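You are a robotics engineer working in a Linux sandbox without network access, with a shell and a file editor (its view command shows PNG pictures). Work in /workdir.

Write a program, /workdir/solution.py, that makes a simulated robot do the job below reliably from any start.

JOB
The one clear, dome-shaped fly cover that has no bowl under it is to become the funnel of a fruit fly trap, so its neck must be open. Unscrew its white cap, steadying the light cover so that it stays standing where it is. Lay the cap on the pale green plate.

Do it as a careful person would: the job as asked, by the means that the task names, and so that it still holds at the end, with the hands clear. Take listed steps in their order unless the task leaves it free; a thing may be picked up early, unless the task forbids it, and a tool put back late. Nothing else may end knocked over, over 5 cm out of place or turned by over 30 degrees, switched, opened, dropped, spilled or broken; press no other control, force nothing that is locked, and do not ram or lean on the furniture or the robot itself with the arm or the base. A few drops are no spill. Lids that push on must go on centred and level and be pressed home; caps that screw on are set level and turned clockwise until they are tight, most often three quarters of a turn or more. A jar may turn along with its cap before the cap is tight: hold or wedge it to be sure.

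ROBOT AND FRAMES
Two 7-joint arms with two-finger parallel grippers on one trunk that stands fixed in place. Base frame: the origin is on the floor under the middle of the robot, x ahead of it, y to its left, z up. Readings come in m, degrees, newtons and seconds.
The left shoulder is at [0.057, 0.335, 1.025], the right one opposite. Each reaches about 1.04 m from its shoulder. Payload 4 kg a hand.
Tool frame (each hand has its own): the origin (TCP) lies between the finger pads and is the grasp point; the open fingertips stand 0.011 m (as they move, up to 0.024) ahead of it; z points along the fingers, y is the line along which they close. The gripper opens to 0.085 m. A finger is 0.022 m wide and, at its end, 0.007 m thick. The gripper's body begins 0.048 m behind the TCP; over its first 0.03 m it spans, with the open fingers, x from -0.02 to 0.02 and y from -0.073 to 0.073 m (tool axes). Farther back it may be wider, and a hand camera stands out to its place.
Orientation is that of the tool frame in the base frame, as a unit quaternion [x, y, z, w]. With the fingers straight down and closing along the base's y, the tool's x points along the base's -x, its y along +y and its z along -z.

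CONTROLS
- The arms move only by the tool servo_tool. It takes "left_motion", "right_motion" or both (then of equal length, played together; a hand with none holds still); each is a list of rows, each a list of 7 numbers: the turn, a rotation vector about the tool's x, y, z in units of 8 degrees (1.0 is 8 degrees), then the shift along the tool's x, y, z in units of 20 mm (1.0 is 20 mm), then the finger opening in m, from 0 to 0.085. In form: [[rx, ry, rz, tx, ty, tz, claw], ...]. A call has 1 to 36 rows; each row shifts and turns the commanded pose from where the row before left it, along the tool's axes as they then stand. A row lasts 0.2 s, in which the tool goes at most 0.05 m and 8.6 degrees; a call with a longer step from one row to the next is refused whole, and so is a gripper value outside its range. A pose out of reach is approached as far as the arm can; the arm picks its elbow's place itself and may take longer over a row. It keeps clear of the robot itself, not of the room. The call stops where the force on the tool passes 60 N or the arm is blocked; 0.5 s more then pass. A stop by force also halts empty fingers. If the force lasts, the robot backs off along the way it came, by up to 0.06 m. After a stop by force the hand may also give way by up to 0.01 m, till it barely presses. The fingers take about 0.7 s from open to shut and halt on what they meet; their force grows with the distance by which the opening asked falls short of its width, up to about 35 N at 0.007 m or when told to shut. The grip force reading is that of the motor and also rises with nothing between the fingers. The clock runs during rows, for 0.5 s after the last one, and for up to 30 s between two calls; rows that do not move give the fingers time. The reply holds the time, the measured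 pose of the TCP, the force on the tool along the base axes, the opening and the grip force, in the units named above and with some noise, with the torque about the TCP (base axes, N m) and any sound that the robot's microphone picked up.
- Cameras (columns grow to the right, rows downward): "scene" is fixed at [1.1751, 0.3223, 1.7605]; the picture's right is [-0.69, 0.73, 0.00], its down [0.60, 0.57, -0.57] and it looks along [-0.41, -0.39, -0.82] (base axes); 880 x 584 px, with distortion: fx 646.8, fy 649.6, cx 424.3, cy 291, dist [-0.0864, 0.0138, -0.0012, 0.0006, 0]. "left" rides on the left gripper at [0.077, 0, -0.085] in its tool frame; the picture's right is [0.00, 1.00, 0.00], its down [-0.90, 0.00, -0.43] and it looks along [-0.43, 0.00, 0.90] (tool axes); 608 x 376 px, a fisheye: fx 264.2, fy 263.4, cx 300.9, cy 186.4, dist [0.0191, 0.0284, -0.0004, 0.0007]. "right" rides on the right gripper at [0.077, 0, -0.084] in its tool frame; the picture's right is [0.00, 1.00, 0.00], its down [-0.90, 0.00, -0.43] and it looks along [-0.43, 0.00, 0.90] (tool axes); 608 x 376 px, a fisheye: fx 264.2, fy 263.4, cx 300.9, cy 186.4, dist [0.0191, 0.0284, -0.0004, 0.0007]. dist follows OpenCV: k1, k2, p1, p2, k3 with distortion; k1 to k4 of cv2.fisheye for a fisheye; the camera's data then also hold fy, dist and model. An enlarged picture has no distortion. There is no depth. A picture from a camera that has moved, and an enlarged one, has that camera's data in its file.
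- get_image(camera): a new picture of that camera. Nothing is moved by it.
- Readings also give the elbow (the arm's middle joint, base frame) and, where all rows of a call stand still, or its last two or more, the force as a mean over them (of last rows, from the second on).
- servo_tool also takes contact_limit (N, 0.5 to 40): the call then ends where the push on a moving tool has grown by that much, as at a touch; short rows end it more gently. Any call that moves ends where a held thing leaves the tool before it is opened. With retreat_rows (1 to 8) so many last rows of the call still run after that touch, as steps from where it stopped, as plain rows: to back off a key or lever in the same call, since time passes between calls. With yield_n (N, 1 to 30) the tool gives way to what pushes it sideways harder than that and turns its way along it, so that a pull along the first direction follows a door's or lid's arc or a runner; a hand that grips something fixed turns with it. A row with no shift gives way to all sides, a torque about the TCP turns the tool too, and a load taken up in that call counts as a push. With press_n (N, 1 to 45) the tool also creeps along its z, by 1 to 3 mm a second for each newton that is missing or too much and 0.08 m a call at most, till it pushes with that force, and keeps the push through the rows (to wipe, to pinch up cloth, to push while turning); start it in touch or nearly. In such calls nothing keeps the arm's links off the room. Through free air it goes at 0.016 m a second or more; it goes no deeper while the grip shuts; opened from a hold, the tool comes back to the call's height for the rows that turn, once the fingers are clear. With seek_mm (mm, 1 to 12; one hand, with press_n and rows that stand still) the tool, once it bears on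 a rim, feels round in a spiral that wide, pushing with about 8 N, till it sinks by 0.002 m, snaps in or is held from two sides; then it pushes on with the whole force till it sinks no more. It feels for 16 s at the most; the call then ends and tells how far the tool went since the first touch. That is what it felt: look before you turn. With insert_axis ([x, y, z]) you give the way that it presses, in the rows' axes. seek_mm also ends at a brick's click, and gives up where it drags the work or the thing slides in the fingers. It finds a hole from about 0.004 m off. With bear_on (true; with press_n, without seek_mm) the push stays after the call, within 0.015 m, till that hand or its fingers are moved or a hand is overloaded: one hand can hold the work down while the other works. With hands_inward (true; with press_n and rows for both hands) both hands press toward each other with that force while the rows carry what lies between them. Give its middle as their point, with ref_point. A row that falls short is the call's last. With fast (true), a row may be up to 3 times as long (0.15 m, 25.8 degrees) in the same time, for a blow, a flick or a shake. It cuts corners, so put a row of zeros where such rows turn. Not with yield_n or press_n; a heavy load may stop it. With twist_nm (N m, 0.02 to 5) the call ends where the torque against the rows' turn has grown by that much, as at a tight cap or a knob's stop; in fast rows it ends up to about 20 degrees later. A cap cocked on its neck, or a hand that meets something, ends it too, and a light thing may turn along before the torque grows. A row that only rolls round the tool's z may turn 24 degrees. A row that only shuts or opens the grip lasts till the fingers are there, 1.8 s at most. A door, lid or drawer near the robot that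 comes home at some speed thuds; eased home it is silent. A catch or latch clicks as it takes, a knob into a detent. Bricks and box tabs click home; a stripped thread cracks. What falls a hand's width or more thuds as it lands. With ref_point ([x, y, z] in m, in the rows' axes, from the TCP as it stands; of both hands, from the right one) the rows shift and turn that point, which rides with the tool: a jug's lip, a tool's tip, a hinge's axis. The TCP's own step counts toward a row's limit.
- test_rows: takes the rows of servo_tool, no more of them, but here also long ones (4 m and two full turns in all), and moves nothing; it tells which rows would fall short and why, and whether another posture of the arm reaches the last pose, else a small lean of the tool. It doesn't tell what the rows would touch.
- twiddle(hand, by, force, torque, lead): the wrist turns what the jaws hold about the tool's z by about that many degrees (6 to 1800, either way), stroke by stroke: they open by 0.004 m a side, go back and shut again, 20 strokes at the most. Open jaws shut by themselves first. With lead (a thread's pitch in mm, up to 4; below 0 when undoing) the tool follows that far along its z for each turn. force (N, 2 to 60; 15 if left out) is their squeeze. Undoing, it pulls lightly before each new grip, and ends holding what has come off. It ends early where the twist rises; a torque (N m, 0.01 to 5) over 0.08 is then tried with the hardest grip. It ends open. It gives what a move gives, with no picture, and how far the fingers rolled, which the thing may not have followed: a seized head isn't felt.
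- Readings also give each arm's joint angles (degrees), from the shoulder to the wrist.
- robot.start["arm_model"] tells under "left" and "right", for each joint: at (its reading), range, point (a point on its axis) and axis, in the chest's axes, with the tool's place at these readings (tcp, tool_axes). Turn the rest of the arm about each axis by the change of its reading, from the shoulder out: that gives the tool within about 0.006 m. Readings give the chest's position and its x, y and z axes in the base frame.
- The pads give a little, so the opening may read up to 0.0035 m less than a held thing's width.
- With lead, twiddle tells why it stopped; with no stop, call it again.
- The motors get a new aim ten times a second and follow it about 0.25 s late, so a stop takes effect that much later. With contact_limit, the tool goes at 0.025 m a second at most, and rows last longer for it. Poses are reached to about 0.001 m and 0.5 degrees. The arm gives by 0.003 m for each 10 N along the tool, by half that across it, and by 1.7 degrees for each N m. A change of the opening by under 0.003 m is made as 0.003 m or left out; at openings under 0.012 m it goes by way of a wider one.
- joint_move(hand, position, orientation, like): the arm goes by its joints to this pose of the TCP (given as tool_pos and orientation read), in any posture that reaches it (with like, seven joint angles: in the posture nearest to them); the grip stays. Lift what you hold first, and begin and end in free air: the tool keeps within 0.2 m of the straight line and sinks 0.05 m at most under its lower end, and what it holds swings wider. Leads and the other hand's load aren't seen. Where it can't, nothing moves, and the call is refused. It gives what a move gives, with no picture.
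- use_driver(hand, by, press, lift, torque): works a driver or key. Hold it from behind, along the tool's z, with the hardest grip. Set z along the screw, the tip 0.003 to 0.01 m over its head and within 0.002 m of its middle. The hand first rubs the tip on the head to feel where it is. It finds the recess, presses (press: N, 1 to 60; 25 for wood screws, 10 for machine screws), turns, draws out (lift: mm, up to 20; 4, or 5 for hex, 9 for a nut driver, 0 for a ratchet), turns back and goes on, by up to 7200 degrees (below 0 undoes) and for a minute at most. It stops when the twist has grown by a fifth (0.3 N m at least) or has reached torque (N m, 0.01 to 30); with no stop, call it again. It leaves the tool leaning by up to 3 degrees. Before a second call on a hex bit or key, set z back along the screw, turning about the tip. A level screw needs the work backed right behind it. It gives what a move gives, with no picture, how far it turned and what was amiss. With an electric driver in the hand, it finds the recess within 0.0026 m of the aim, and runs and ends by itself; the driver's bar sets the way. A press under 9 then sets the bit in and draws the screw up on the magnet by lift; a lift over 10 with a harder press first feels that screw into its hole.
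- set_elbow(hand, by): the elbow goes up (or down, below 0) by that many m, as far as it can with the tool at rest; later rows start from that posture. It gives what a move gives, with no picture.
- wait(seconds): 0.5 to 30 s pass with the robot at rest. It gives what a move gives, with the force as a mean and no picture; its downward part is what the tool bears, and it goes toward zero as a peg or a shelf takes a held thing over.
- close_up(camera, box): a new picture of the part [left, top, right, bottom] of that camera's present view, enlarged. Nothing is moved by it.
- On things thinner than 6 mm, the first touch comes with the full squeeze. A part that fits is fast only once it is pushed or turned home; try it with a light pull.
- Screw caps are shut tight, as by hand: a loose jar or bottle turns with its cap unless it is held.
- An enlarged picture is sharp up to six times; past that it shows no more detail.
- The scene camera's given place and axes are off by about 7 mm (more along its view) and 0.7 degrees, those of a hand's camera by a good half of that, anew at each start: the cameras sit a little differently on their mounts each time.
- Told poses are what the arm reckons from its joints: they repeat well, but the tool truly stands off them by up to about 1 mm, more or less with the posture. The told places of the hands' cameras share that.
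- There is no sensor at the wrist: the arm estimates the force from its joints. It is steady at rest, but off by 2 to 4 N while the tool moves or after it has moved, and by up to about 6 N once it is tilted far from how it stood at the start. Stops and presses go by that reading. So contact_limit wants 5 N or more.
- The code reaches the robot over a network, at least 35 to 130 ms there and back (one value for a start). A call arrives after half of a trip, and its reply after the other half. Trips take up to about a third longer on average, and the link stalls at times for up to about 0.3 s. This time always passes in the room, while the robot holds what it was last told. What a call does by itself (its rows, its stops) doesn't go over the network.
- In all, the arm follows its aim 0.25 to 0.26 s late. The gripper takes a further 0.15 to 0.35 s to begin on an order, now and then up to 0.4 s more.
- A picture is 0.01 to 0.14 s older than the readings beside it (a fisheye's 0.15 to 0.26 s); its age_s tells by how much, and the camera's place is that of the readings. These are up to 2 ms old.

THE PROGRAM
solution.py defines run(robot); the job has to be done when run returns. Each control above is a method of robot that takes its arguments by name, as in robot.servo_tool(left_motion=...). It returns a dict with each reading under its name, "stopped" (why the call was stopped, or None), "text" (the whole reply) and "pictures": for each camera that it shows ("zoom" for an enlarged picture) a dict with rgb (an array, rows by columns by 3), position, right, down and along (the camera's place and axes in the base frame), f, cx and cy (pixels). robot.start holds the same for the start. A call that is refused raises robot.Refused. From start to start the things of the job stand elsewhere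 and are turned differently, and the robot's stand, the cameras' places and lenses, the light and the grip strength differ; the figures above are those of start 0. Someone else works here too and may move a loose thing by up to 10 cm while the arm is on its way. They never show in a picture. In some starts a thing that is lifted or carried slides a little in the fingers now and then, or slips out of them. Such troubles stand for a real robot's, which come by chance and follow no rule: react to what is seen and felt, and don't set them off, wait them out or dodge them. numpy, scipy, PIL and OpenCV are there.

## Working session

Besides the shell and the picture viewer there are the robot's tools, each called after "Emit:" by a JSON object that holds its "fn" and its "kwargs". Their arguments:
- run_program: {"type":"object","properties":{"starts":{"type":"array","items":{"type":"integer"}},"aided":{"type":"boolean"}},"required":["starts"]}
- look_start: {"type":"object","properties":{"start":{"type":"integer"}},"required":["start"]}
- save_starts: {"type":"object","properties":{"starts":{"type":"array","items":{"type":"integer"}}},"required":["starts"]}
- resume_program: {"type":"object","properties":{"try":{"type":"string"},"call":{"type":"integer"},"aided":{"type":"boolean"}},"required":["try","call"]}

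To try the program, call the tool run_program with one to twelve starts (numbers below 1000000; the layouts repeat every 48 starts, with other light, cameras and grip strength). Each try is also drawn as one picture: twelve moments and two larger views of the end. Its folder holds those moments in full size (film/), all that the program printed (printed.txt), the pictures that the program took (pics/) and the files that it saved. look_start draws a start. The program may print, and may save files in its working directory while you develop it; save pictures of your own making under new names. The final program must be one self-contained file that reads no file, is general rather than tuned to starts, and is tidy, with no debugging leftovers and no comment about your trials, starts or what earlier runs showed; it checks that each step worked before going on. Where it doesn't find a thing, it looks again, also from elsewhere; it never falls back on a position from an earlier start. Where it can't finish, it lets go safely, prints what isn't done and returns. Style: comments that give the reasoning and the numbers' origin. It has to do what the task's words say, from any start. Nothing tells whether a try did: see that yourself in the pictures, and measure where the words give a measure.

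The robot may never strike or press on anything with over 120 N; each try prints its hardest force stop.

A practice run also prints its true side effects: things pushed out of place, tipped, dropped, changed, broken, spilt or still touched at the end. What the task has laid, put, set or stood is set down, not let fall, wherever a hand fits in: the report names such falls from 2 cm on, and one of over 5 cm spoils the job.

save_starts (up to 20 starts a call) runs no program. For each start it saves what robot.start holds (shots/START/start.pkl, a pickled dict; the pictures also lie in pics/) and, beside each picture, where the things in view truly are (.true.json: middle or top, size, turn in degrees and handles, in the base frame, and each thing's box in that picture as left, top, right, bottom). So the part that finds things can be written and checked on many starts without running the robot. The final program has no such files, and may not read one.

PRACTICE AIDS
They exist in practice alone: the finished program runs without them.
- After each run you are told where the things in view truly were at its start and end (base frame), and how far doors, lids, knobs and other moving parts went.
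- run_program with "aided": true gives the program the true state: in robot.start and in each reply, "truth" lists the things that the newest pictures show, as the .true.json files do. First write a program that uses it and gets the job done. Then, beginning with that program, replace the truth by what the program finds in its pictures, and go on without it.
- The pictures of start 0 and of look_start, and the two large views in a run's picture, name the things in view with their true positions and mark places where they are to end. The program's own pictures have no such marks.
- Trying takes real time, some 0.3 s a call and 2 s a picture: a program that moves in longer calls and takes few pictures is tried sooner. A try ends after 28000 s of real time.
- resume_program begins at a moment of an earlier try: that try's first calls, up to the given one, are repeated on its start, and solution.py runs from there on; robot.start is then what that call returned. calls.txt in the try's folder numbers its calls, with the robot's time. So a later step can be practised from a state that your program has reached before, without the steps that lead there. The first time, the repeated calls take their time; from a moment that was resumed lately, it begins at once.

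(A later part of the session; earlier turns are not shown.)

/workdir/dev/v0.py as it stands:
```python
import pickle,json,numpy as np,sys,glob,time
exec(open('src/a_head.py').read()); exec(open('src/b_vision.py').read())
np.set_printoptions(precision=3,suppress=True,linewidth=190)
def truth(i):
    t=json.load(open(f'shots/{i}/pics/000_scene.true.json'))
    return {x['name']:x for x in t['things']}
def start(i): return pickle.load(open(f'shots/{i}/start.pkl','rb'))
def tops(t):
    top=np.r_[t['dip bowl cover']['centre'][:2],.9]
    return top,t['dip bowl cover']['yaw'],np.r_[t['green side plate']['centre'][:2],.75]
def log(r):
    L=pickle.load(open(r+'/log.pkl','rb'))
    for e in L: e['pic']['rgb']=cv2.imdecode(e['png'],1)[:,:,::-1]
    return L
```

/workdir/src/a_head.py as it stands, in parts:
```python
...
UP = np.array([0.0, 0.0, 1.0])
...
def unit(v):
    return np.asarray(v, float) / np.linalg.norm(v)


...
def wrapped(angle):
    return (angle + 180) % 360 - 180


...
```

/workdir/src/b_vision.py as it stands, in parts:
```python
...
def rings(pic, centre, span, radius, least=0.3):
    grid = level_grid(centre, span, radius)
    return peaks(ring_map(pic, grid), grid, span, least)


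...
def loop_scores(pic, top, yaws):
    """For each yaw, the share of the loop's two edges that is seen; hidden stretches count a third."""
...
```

```bash
cd /workdir && cat > dev/v9.py <<'EOF'
exec(open('dev/v0.py').read())
V=[]
for r in sorted(glob.glob('runs/01[46]_*')):
    L=log(r)
    if len(L)<9: continue
    V+=[(r.split('start')[1],e) for e in L[-2:] if e['kind']=='cover']
print(len(V))
for R in (.0205,.0215,.0225,.0235,.0245,.0255,.0275):
    out=[]
    for n,e in V[::3]:
        top,yaw,plate=tops(e['truth']); pic=e['pic']; c=top-.021*UP
        pk=rings(pic,c,.03,R,0)[0]; out.append((pk[0],((pk[1]-c)@unit((c-pic['position'])*[1,1,0]))*np.tan(np.arcsin(-unit(c-pic['position'])[2]))*1e3))
    print(R,np.mean(out,0),np.min(out,0),np.std(out,0))
for n,e in V:
    top,yaw,plate=tops(e['truth']); pic=e['pic']; c=top-.021*UP
    ys=np.arange(-180,180,2.); s=n
    for sc,p in rings(pic,c,.12,.0225,0)[:3]:
        ls=loop_scores(pic,p+.021*UP,ys); s+=' | %.2f e%.0f loop %.2f y%.0f'%(sc,np.linalg.norm(p-c)*1e3,ls.max(),wrapped(ys[ls.argmax()]-yaw))
    print(s)
EOF
python dev/v9.py
```

```text
24
0.0205 [0.857 0.321] [ 0.804 -6.877] [0.037 3.803]
0.0215 [0.89  0.204] [ 0.846 -6.596] [0.022 3.748]
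0.0225 [0.858 0.514] [ 0.808 -6.285] [0.026 3.647]
0.0235 [0.796 0.502] [ 0.717 -6.565] [0.046 3.657]
0.0245 [ 0.719 -1.382] [ 0.64  -8.956] [0.06  4.518]
0.0255 [ 0.67  -4.482] [  0.552 -16.907] [0.057 5.745]
0.0275 [ 0.659 -7.907] [  0.573 -16.466] [0.046 4.34 ]
1 | 0.81 e7 loop 0.57 y-1 | 0.64 e28 loop 0.30 y-3 | 0.57 e27 loop 0.38 y-177
14 | 0.84 e2 loop 0.68 y0 | 0.64 e23 loop 0.33 y-4 | 0.55 e34 loop 0.39 y-176
30 | 0.90 e9 loop 0.67 y-2 | 0.62 e8 loop 0.60 y14 | 0.57 e46 loop 0.40 y160
38 | 0.84 e3 loop 0.76 y-3 | 0.60 e53 loop 0.47 y177 | 0.51 e46 loop 0.38 y165
105 | 0.85 e0 loop 0.75 y2 | 0.58 e48 loop 0.56 y170 | 0.44 e58 loop 0.42 y78
105 | 0.85 e8 loop 0.77 y0 | 0.70 e8 loop 0.50 y-4 | 0.55 e18 loop 0.32 y46
106 | 0.85 e4 loop 0.81 y0 | 0.56 e11 loop 0.25 y16 | 0.54 e43 loop 0.43 y174
106 | 0.84 e10 loop 0.68 y-2 | 0.64 e23 loop 0.49 y-12 | 0.63 e42 loop 0.54 y-172
113 | 0.88 e6 loop 0.67 y-1 | 0.60 e49 loop 0.44 y163 | 0.50 e21 loop 0.22 y19
113 | 0.89 e3 loop 0.75 y-3 | 0.57 e114 loop 0.33 y133 | 0.55 e51 loop 0.42 y167
119 | 0.85 e5 loop 0.74 y0 | 0.53 e48 loop 0.52 y-176 | 0.37 e48 loop 0.43 y8
119 | 0.85 e8 loop 0.82 y-2 | 0.76 e44 loop 0.45 y-176 | 0.68 e6 loop 0.50 y10
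133 | 0.86 e4 loop 0.74 y1 | 0.65 e48 loop 0.46 y-173 | 0.53 e13 loop 0.33 y-11
133 | 0.87 e4 loop 0.74 y1 | 0.65 e21 loop 0.32 y-99 | 0.63 e50 loop 0.43 y171
138 | 0.83 e3 loop 0.74 y2 | 0.59 e45 loop 0.63 y172 | 0.38 e56 loop 0.39 y80
138 | 0.88 e6 loop 0.78 y0 | 0.58 e16 loop 0.29 y-168 | 0.48 e53 loop 0.44 y-178
142 | 0.83 e6 loop 0.69 y-1 | 0.65 e53 loop 0.53 y179 | 0.64 e10 loop 0.30 y1
142 | 0.88 e13 loop 0.75 y-1 | 0.61 e43 loop 0.43 y169 | 0.53 e14 loop 0.52 y21
143 | 0.85 e5 loop 0.59 y1 | 0.57 e52 loop 0.42 y175 | 0.56 e18 loop 0.25 y33
143 | 0.81 e10 loop 0.82 y3 | 0.59 e9 loop 0.27 y-9 | 0.52 e54 loop 0.44 y167
96 | 0.87 e3 loop 0.86 y0 | 0.57 e53 loop 0.48 y176 | 0.56 e44 loop 0.39 y158
96 | 0.89 e10 loop 0.87 y0 | 0.57 e35 loop 0.29 y-164 | 0.54 e80 loop 0.33 y-172
99 | 0.79 e3 loop 0.77 y-2 | 0.65 e13 loop 0.37 y12 | 0.63 e51 loop 0.48 y170
99 | 0.89 e6 loop 0.82 y-2 | 0.57 e27 loop 0.33 y26 | 0.47 e59 loop 0.38 y176
```

```bash
cd /workdir && cut -c1-150 runs/016_start142/trace.txt | grep -v TRUE | awk 'NR>8' | head -75; grep -h TRUE runs/016_start133/trace.txt | cut -c1-120 | sed -n '1p;7,12p;$p'
```

```text
namespace(merit=np.float64(149.13448553724737), holder='right', turner='left', spot=(0.068, -0.008), azimuth=np.float64(47.53962746610608), dip=60, fi
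jm t46 r p[0.77  0.023 1.029] e[0. 0. 0.] 0.0 F[-2 -3  1] w0.0624 q[ 17  52   5  92  38 -63  73] gap307
gr t48 r p[0.77  0.024 0.996] e[-0.2  0.3  0.2] 0.2 F[-1 -3  1] w0.0191 q[ 17  56   5  92  37 -66  76] gap322 oF [ 0 -2 -2]  
mv t49 r p[0.77  0.024 0.876] e[-0.2  0.8  1. ] 0.2 F[-2 -3  1] w0.0191 q[ 16  71   4  87  34 -74  82] gap388 oF [ 0 -2 -2]  
mv t51 r p[0.804 0.061 0.876] e[0.4 0.7 0.9] 0.2 F[-2 -3  2] w0.0191 q[ 19  73   4  77  33 -66  79] gap374 oF [ 0 -2 -2]  
gr t52 r p[0.803 0.061 0.876] e[-0.8  0.6  0.5] 0.2 F[-1 -3  2] w0.0073 q[ 19  73   4  77  33 -67  79] gap373 oF [ 0 -2 -2]  
jm t58 l p[0.731 0.139 1.029] e[0. 0. 0.] 0.0 F[ 0  0 -1] w0.0624 q[12 35 -1 68 -8 48 18] gap109
gr t58 l p[0.731 0.139 1.02 ] e[-0.2 -0.3  1.3] 0.3 F[ 0 -1  0] w0.0624 q[12 35 -1 70 -8 46 18] gap103 oF [-1 -4  3]  
mv t61 l p[0.762 0.123 0.91 ] e[0.3 0.  1. ] 0.3 F[ 0 -1  0] w0.0624 q[13 46 -2 72 -9 34 19] gap29 oF [-1 -4  3]  
mv t62 l p[0.764 0.126 0.909] e[-0.   0.8  0.9] 0.4 F[ 2 -2 -2] w0.0624 q[ -1  52 -19  61  -8  46  49] gap43 oF [-1 -4  3]  
gr t64 l p[0.764 0.126 0.91 ] e[-0.1  0.5  1. ] 0.4 F[ 1 -1 -2] w0.0502 q[ -1  52 -19  61  -8  46  49] gap41 oF [-1 -4  3]  
mv t66 l p[0.761 0.121 0.91 ] e[-0.2 -0.   1.1] 0.5 F[-3 -2  0] w0.0502 q[ 30  46  19  72  -7  35 -15] gap26 oF [ 2 -1  3]  
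gr t67 l p[0.762 0.121 0.909] e[0.8 0.1 0.1] 0.2 F[-1  0  0] w0.0620 q[ 30  47  19  71  -7  35 -15] gap22 oF [-1 -3  2]  
mv t70 l p[0.764 0.126 0.91 ] e[0.5 0.7 0.4] 0.5 F[ 1  0 -2] w0.0620 q[ -2  52 -20  62  -7  46  49] gap42 oF [-1 -2  2]  
gr t71 l p[0.764 0.125 0.91 ] e[ 0.2 -0.1  0.5] 0.6 F[-1 -1 -1] w0.0502 q[ -2  52 -20  62  -7  46  49] gap41 oF [ 0 -2  2]  
mv t73 l p[0.762 0.121 0.91 ] e[ 0.4 -0.3  0.6] 0.4 F[-4 -2  1] w0.0502 q[ 30  46  18  71  -6  35 -16] gap26 oF [ 2 -2  1]  
gr t74 l p[0.762 0.121 0.91 ] e[ 0.6 -0.2 -0.1] 0.3 F[ 1  0 -1] w0.0620 q[ 30  46  18  71  -6  35 -16] gap22 oF [ 0 -3  1]  
mv t77 l p[0.764 0.125 0.91 ] e[0.1 0.  0.4] 0.4 F[ 0 -1 -2] w0.0620 q[ -2  52 -21  62  -6  46  48] gap43 oF [ 0 -3  1]  
gr t78 l p[0.763 0.125 0.91 ] e[-0.3 -0.1  0.8] 0.4 F[-2 -1 -1] w0.0502 q[ -2  52 -21  61  -6  46  48] gap41 oF [ 1 -2  1]  
mv t80 l p[0.762 0.121 0.911] e[0.4 0.1 0.9] 0.4 F[-4 -1  0] w0.0502 q[ 29  46  18  71  -5  35 -16] gap27 oF [ 3 -1  0]  
gr t82 l p[0.762 0.121 0.91 ] e[ 0.3 -0.3 -0.1] 0.4 F[ 0 -1 -1] w0.0620 q[ 29  46  17  71  -5  35 -16] gap22 oF [-1 -2  1]  
mv t84 l p[0.764 0.125 0.91 ] e[ 0.3  0.  -0.1] 0.5 F[ 0 -1 -1] w0.0620 q[ -2  52 -21  62  -5  46  47] gap43 oF [-1 -3  1]  
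gr t85 l p[0.764 0.125 0.911] e[-0.2 -0.2  0.4] 0.4 F[ 0 -1 -1] w0.0502 q[ -2  52 -21  61  -5  46  47] gap41 oF [ 1 -2  1]  
mv t87 l p[0.762 0.121 0.912] e[ 0.6 -0.4  0.9] 0.4 F[-3 -1  0] w0.0502 q[ 29  46  17  71  -4  35 -17] gap27 oF [ 3 -2  1]  
gr t88 l p[0.762 0.121 0.91 ] e[ 0.6 -0.  -0.3] 0.4 F[ 0 -1 -1] w0.0620 q[ 29  46  17  71  -4  35 -17] gap22 oF [ 0 -4  1]  
mv t91 l p[0.764 0.125 0.911] e[ 0.5 -0.4 -0.1] 0.5 F[ 2 -1 -2] w0.0620 q[ -2  52 -22  61  -4  46  47] gap42 oF [ 0 -3  2]  
gr t92 l p[0.764 0.125 0.911] e[ 0.1 -0.4 -0.2] 0.4 F[ 0 -1 -1] w0.0502 q[ -2  52 -22  61  -4  46  47] gap41 oF [ 2 -3  2]  
mv t94 l p[0.762 0.12  0.912] e[ 0.8 -0.8  0.6] 0.3 F[-2 -1  0] w0.0502 q[ 30  46  18  71  -6  36 -17] gap26 oF [ 2 -3  1]  
gr t95 l p[0.762 0.121 0.911] e[ 0.8 -0.1 -0.2] 0.4 F[-1 -1  0] w0.0620 q[ 30  46  18  71  -6  35 -16] gap22 oF [-1 -3  2]  
mv t98 l p[0.765 0.126 0.912] e[1.  0.3 0.3] 0.5 F[ 0 -1 -2] w0.0620 q[ -2  52 -21  62  -6  46  48] gap43 oF [-1 -2  1]  
gr t99 l p[0.764 0.125 0.912] e[ 0.3 -0.1  0.4] 0.4 F[-1 -1 -2] w0.0502 q[ -2  52 -21  61  -6  46  48] gap41 oF [ 1 -1  1]  
mv t101 l p[0.762 0.12  0.912] e[ 0.9 -0.6 -0.3] 0.3 F[-2  0  0] w0.0502 q[ 30  46  18  70  -5  36 -17] gap27 oF [ 1 -3  2]  
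gr t102 l p[0.763 0.12  0.912] e[ 1.2 -0.6 -0.3] 0.2 F[ 0  0 -1] w0.0620 q[ 30  46  18  70  -5  36 -17] gap22 oF [-1 -4  2]  
mv t105 l p[0.764 0.125 0.911] e[ 0.8 -0.6 -0.7] 0.4 F[ 1 -1 -1] w0.0620 q[ -2  52 -21  61  -5  47  47] gap43 oF [-1 -3  2]  
gr t106 l p[0.765 0.125 0.911] e[ 1.  -0.3 -0.2] 0.3 F[ 0 -2 -2] w0.0495 q[ -2  52 -21  61  -5  47  47] gap41 oF [ 0 -3  2]  
mv t107 l p[0.763 0.123 0.911] e[ 0.6 -0.2 -0.1] 0.3 F[ 1 -1 -2] w0.0495 q[11 46 -5 71 -5 34 17] gap31 oF [-1 -3  1]  
mv t109 l p[0.763 0.123 0.92 ] e[ 0.8 -0.2 -0.8] 0.4 F[ 0 -2 -4] w0.0495 q[11 45 -5 71 -5 35 17] gap34 oF [-1 -3  1]  
lift [-0.3 -0.6 -1.5]
mv t110 l p[0.763 0.122 0.941] e[ 0.7 -1.1 -0.4] 0.4 F[ 0 -1 -2] w0.0495 q[11 44 -5 69 -5 38 16] gap41 oF [-1 -3  1]  
mv t113 l p[0.653 0.224 0.814] e[ 1.2 -0.1 -1.1] 0.2 F[-1 -1 -1] w0.0495 q[ 11  41   1 106  -6   3   6] gap113 oF [ 0 -3  1]  
mv t114 l p[0.654 0.225 0.782] e[ 1.6  0.6 -1.5] 0.2 F[-1  0  0] w0.0495 q[ 10  44   0 106  -6  -1   6] gap115 oF [ 0 -2  1]  
mv t115 l p[0.654 0.225 0.775] e[ 1.9  0.4 -0.4] 0.2 F[ 0 -1  2] w0.0495 q[ 10  46   0 106  -6  -2   6] gap116 oF [ 0 -2  1]  
gr t116 l p[0.654 0.224 0.774] e[ 1.6  0.2 -1. ] 0.2 F[ 1 -2  0] w0.0749 q[ 10  46   0 106  -6  -2   6] gap113 oF [ 0 -2  1]  
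mv t118 l p[0.628 0.228 0.878] e[ 0.8 -0.2 -1.2] 0.2 F[ 0  0 -2] w0.0749 q[ 12  31   2 108  -5  10   5] gap125 oF [ 0 -3  1]  
mv t120 l p[0.652 0.225 1.034] e[-0.   0.7 -1.3] 0.1 F[ 0 -1 -1] w0.0749 q[14 21  5 90 -3 39  3] gap189 oF [ 0 -3  1]  
jm t126 l p[0.55 0.33 1.15] e[0. 0. 0.] 0.0 F[ 0 -2 -2] w0.0749 q[-30   7   2 109 -68  62 106] gap376
gr t127 r p[0.804 0.06  0.876] e[-0.1  0.4  0.8] 0.1 F[ 0 -3  1] w0.0191 q[ 19  73   4  77  33 -67  79] gap375 oF [ 0 -2 -2]  
mv t128 r p[0.77  0.023 0.996] e[ 0.3 -0.2  0.3] 0.1 F[ 0 -3  1] w0.0191 q[ 17  56   5  92  37 -66  76] gap323 oF [ 0 -2 -2]  
jm t136 r p[ 0.55 -0.33  1.15] e[0. 0. 0.] 0.0 F[ 0 -2  1] w0.0191 q[-32   7  -1 109 -68  62 105] gap588
jm t142 r p[0.653 0.219 1.03 ] e[0. 0. 0.] 0.0 F[-1 -3  1] w0.0191 q[ 43  41   0  86   0 -13   0] gap99
mv t144 r p[0.619 0.187 0.85 ] e[-0.6 -0.5 -0.3] 0.2 F[-2 -1  1] w0.0752 q[ 43  56   0 100   0 -41   0] gap206 oF [ 0  0 -2]  
mv t146 r p[0.645 0.212 0.77 ] e[-1.1 -0.2 -0.2] 0.2 F[-1 -3  1] w0.0752 q[ 43  68   0  89   0 -42   0] gap259 oF [ 0  0 -2]  
gr t148 r p[0.646 0.212 0.77 ] e[-0.9 -0.2 -0.2] 0.2 F[-1 -3  0] w0.0495 q[ 43  68   0  89   0 -42   0] gap259 oF [ 0  0 -2]  
mv t150 r p[0.645 0.212 0.949] e[-1.1 -0.1 -1.1] 0.2 F[ 0 -2  1] w0.0495 q[ 42  47  -1  92  -1 -24   1] gap128 oF [ 0  0 -2]  
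mv t151 r p[0.76  0.116 0.936] e[-0.3 -0.2 -0.8] 0.2 F[-1 -2  2] w0.0495 q[ 32  51   0  84   1 -22  -1] gap229 oF [ 0  0 -2]  
mv t155 r p[ 1.073 -0.27   0.831] e[-1.2 -0.5 -2. ] 0.3 F[-4 -2  2] w0.0495 q[ 3 91  0 19  7 -3 -6] gap599 oF [ 0  0 -2]  
held [ 0.0018 -0.0004  0.002 ]
off 0.08199999999999995
mv t156 r p[ 1.073 -0.271  0.799] e[-1.3 -0.9 -1.5] 0.3 F[-4 -3  0] w0.0495 q[ 3 96 -2 13  8 -2 -6] gap611 oF [ 0  0 -2]  
mv t158 r p[ 1.072 -0.27   0.791] e[-1.4  0.2 -1.2] 0.4 F[-2 -2  2] w0.0495 q[ 3 97 -2 10  8 -1 -6] gap614 oF [ 0  0 -2]  
gr t159 r p[ 1.072 -0.27   0.79 ] e[-1.4  0.1 -2.2] 0.3 F[-3 -2  1] w0.0749 q[ 3 97 -3 10  8 -1 -6] gap614 oF [ 0  0 -2]  
mv t160 r p[ 1.024 -0.273  0.825] e[-1.5 -0.  -1.1] 0.2 F[-3 -2  1] w0.0749 q[  6  80   9  46   4 -20 -13] gap588 oF [ 0 -1 -2]  
gr t162 r p[ 1.024 -0.273  0.824] e[-1.6 -0.  -1.7] 0.3 F[-4 -2  1] w0.0000 q[  6  80   9  46   4 -20 -13] gap589 oF [ 0 -1 -2]  
mv t163 r p[ 1.036 -0.269  0.792] e[-1.2 -0.2 -1.2] 0.3 F[-2 -3  2] w0.0000 q[  6  85   9  38   5 -15 -13] gap598 oF [ 0  0 -2]  
mv t167 r p[ 1.072 -0.267  0.791] e[-0.6  0.1 -2.2] 0.4 F[-3 -1  2] w0.0000 q[ 3 97 -7  8 16  3 -9] gap608 oF [ 0 -1 -2]  
mv t170 r p[ 1.017 -0.27   0.817] e[-0.4  0.3 -2.4] 0.3 F[-5 -2  2] w0.0000 q[  8  80  13  48   7 -19 -19] gap584 oF [ 0 -1 -2]  
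mv t171 r p[ 0.942 -0.274  0.921] e[ 0.1  0.3 -2.5] 0.2 F[-3 -2  1] w0.0749 q[ 10  60  13  75   8 -27 -17] gap541 oF [-1  0 -2]  
mv t173 r p[ 0.942 -0.275  1.072] e[-0.1 -0.3 -2.2] 0.2 F[-2 -1  2] w0.0749 q[  6  47   6  70  15 -10 -18] gap526 oF [-1 -1 -2]  
jm t180 r p[ 0.55  -0.329  1.15 ] e[0. 0. 0.] 0.0 F[ 0 -2  1] w0.0749 q[-33   7  -2 109 -68  62 106] gap571
   TRUE ver[0.875, 0.092, 0.823] y4.0 t0 ate[1.168, -0.216, 0.761] y-124.0 t0 cap[0.875, 0.092, 0.892] y4.0 t0
   TRUE ver[0.876, 0.093, 0.823] y18.0 t0 ate[1.168, -0.216, 0.761] y-124.0 t0 cap[0.876, 0.093, 0.892] y18.0 t0
   TRUE ver[0.876, 0.093, 0.823] y18.0 t0 ate[1.168, -0.216, 0.761] y-124.0 t0 cap[0.876, 0.093, 0.892] y18.0 t0
   TRUE ver[0.876, 0.093, 0.823] y18.0 t0 ate[1.168, -0.216, 0.761] y-124.0 t0 cap[0.876, 0.093, 0.892] y18.0 t0
   TRUE ver[0.876, 0.093, 0.824] y18.0 t0 ate[1.168, -0.216, 0.761] y-124.0 t0 cap[0.876, 0.093, 0.892] y18.0 t0
   TRUE ver[0.876, 0.092, 0.824] y19.0 t0 ate[1.168, -0.216, 0.761] y-124.0 t0 cap[0.876, 0.091, 0.925] y-9.0 t0
   TRUE ver[0.876, 0.092, 0.824] y19.0 t0 ate[1.168, -0.216, 0.761] y-124.0 t0 cap[1.091, -0.226, 0.825] y-29.0 t8
   TRUE ver[0.876, 0.092, 0.823] y19.0 t0 ate[1.168, -0.216, 0.761] y-124.0 t0
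```

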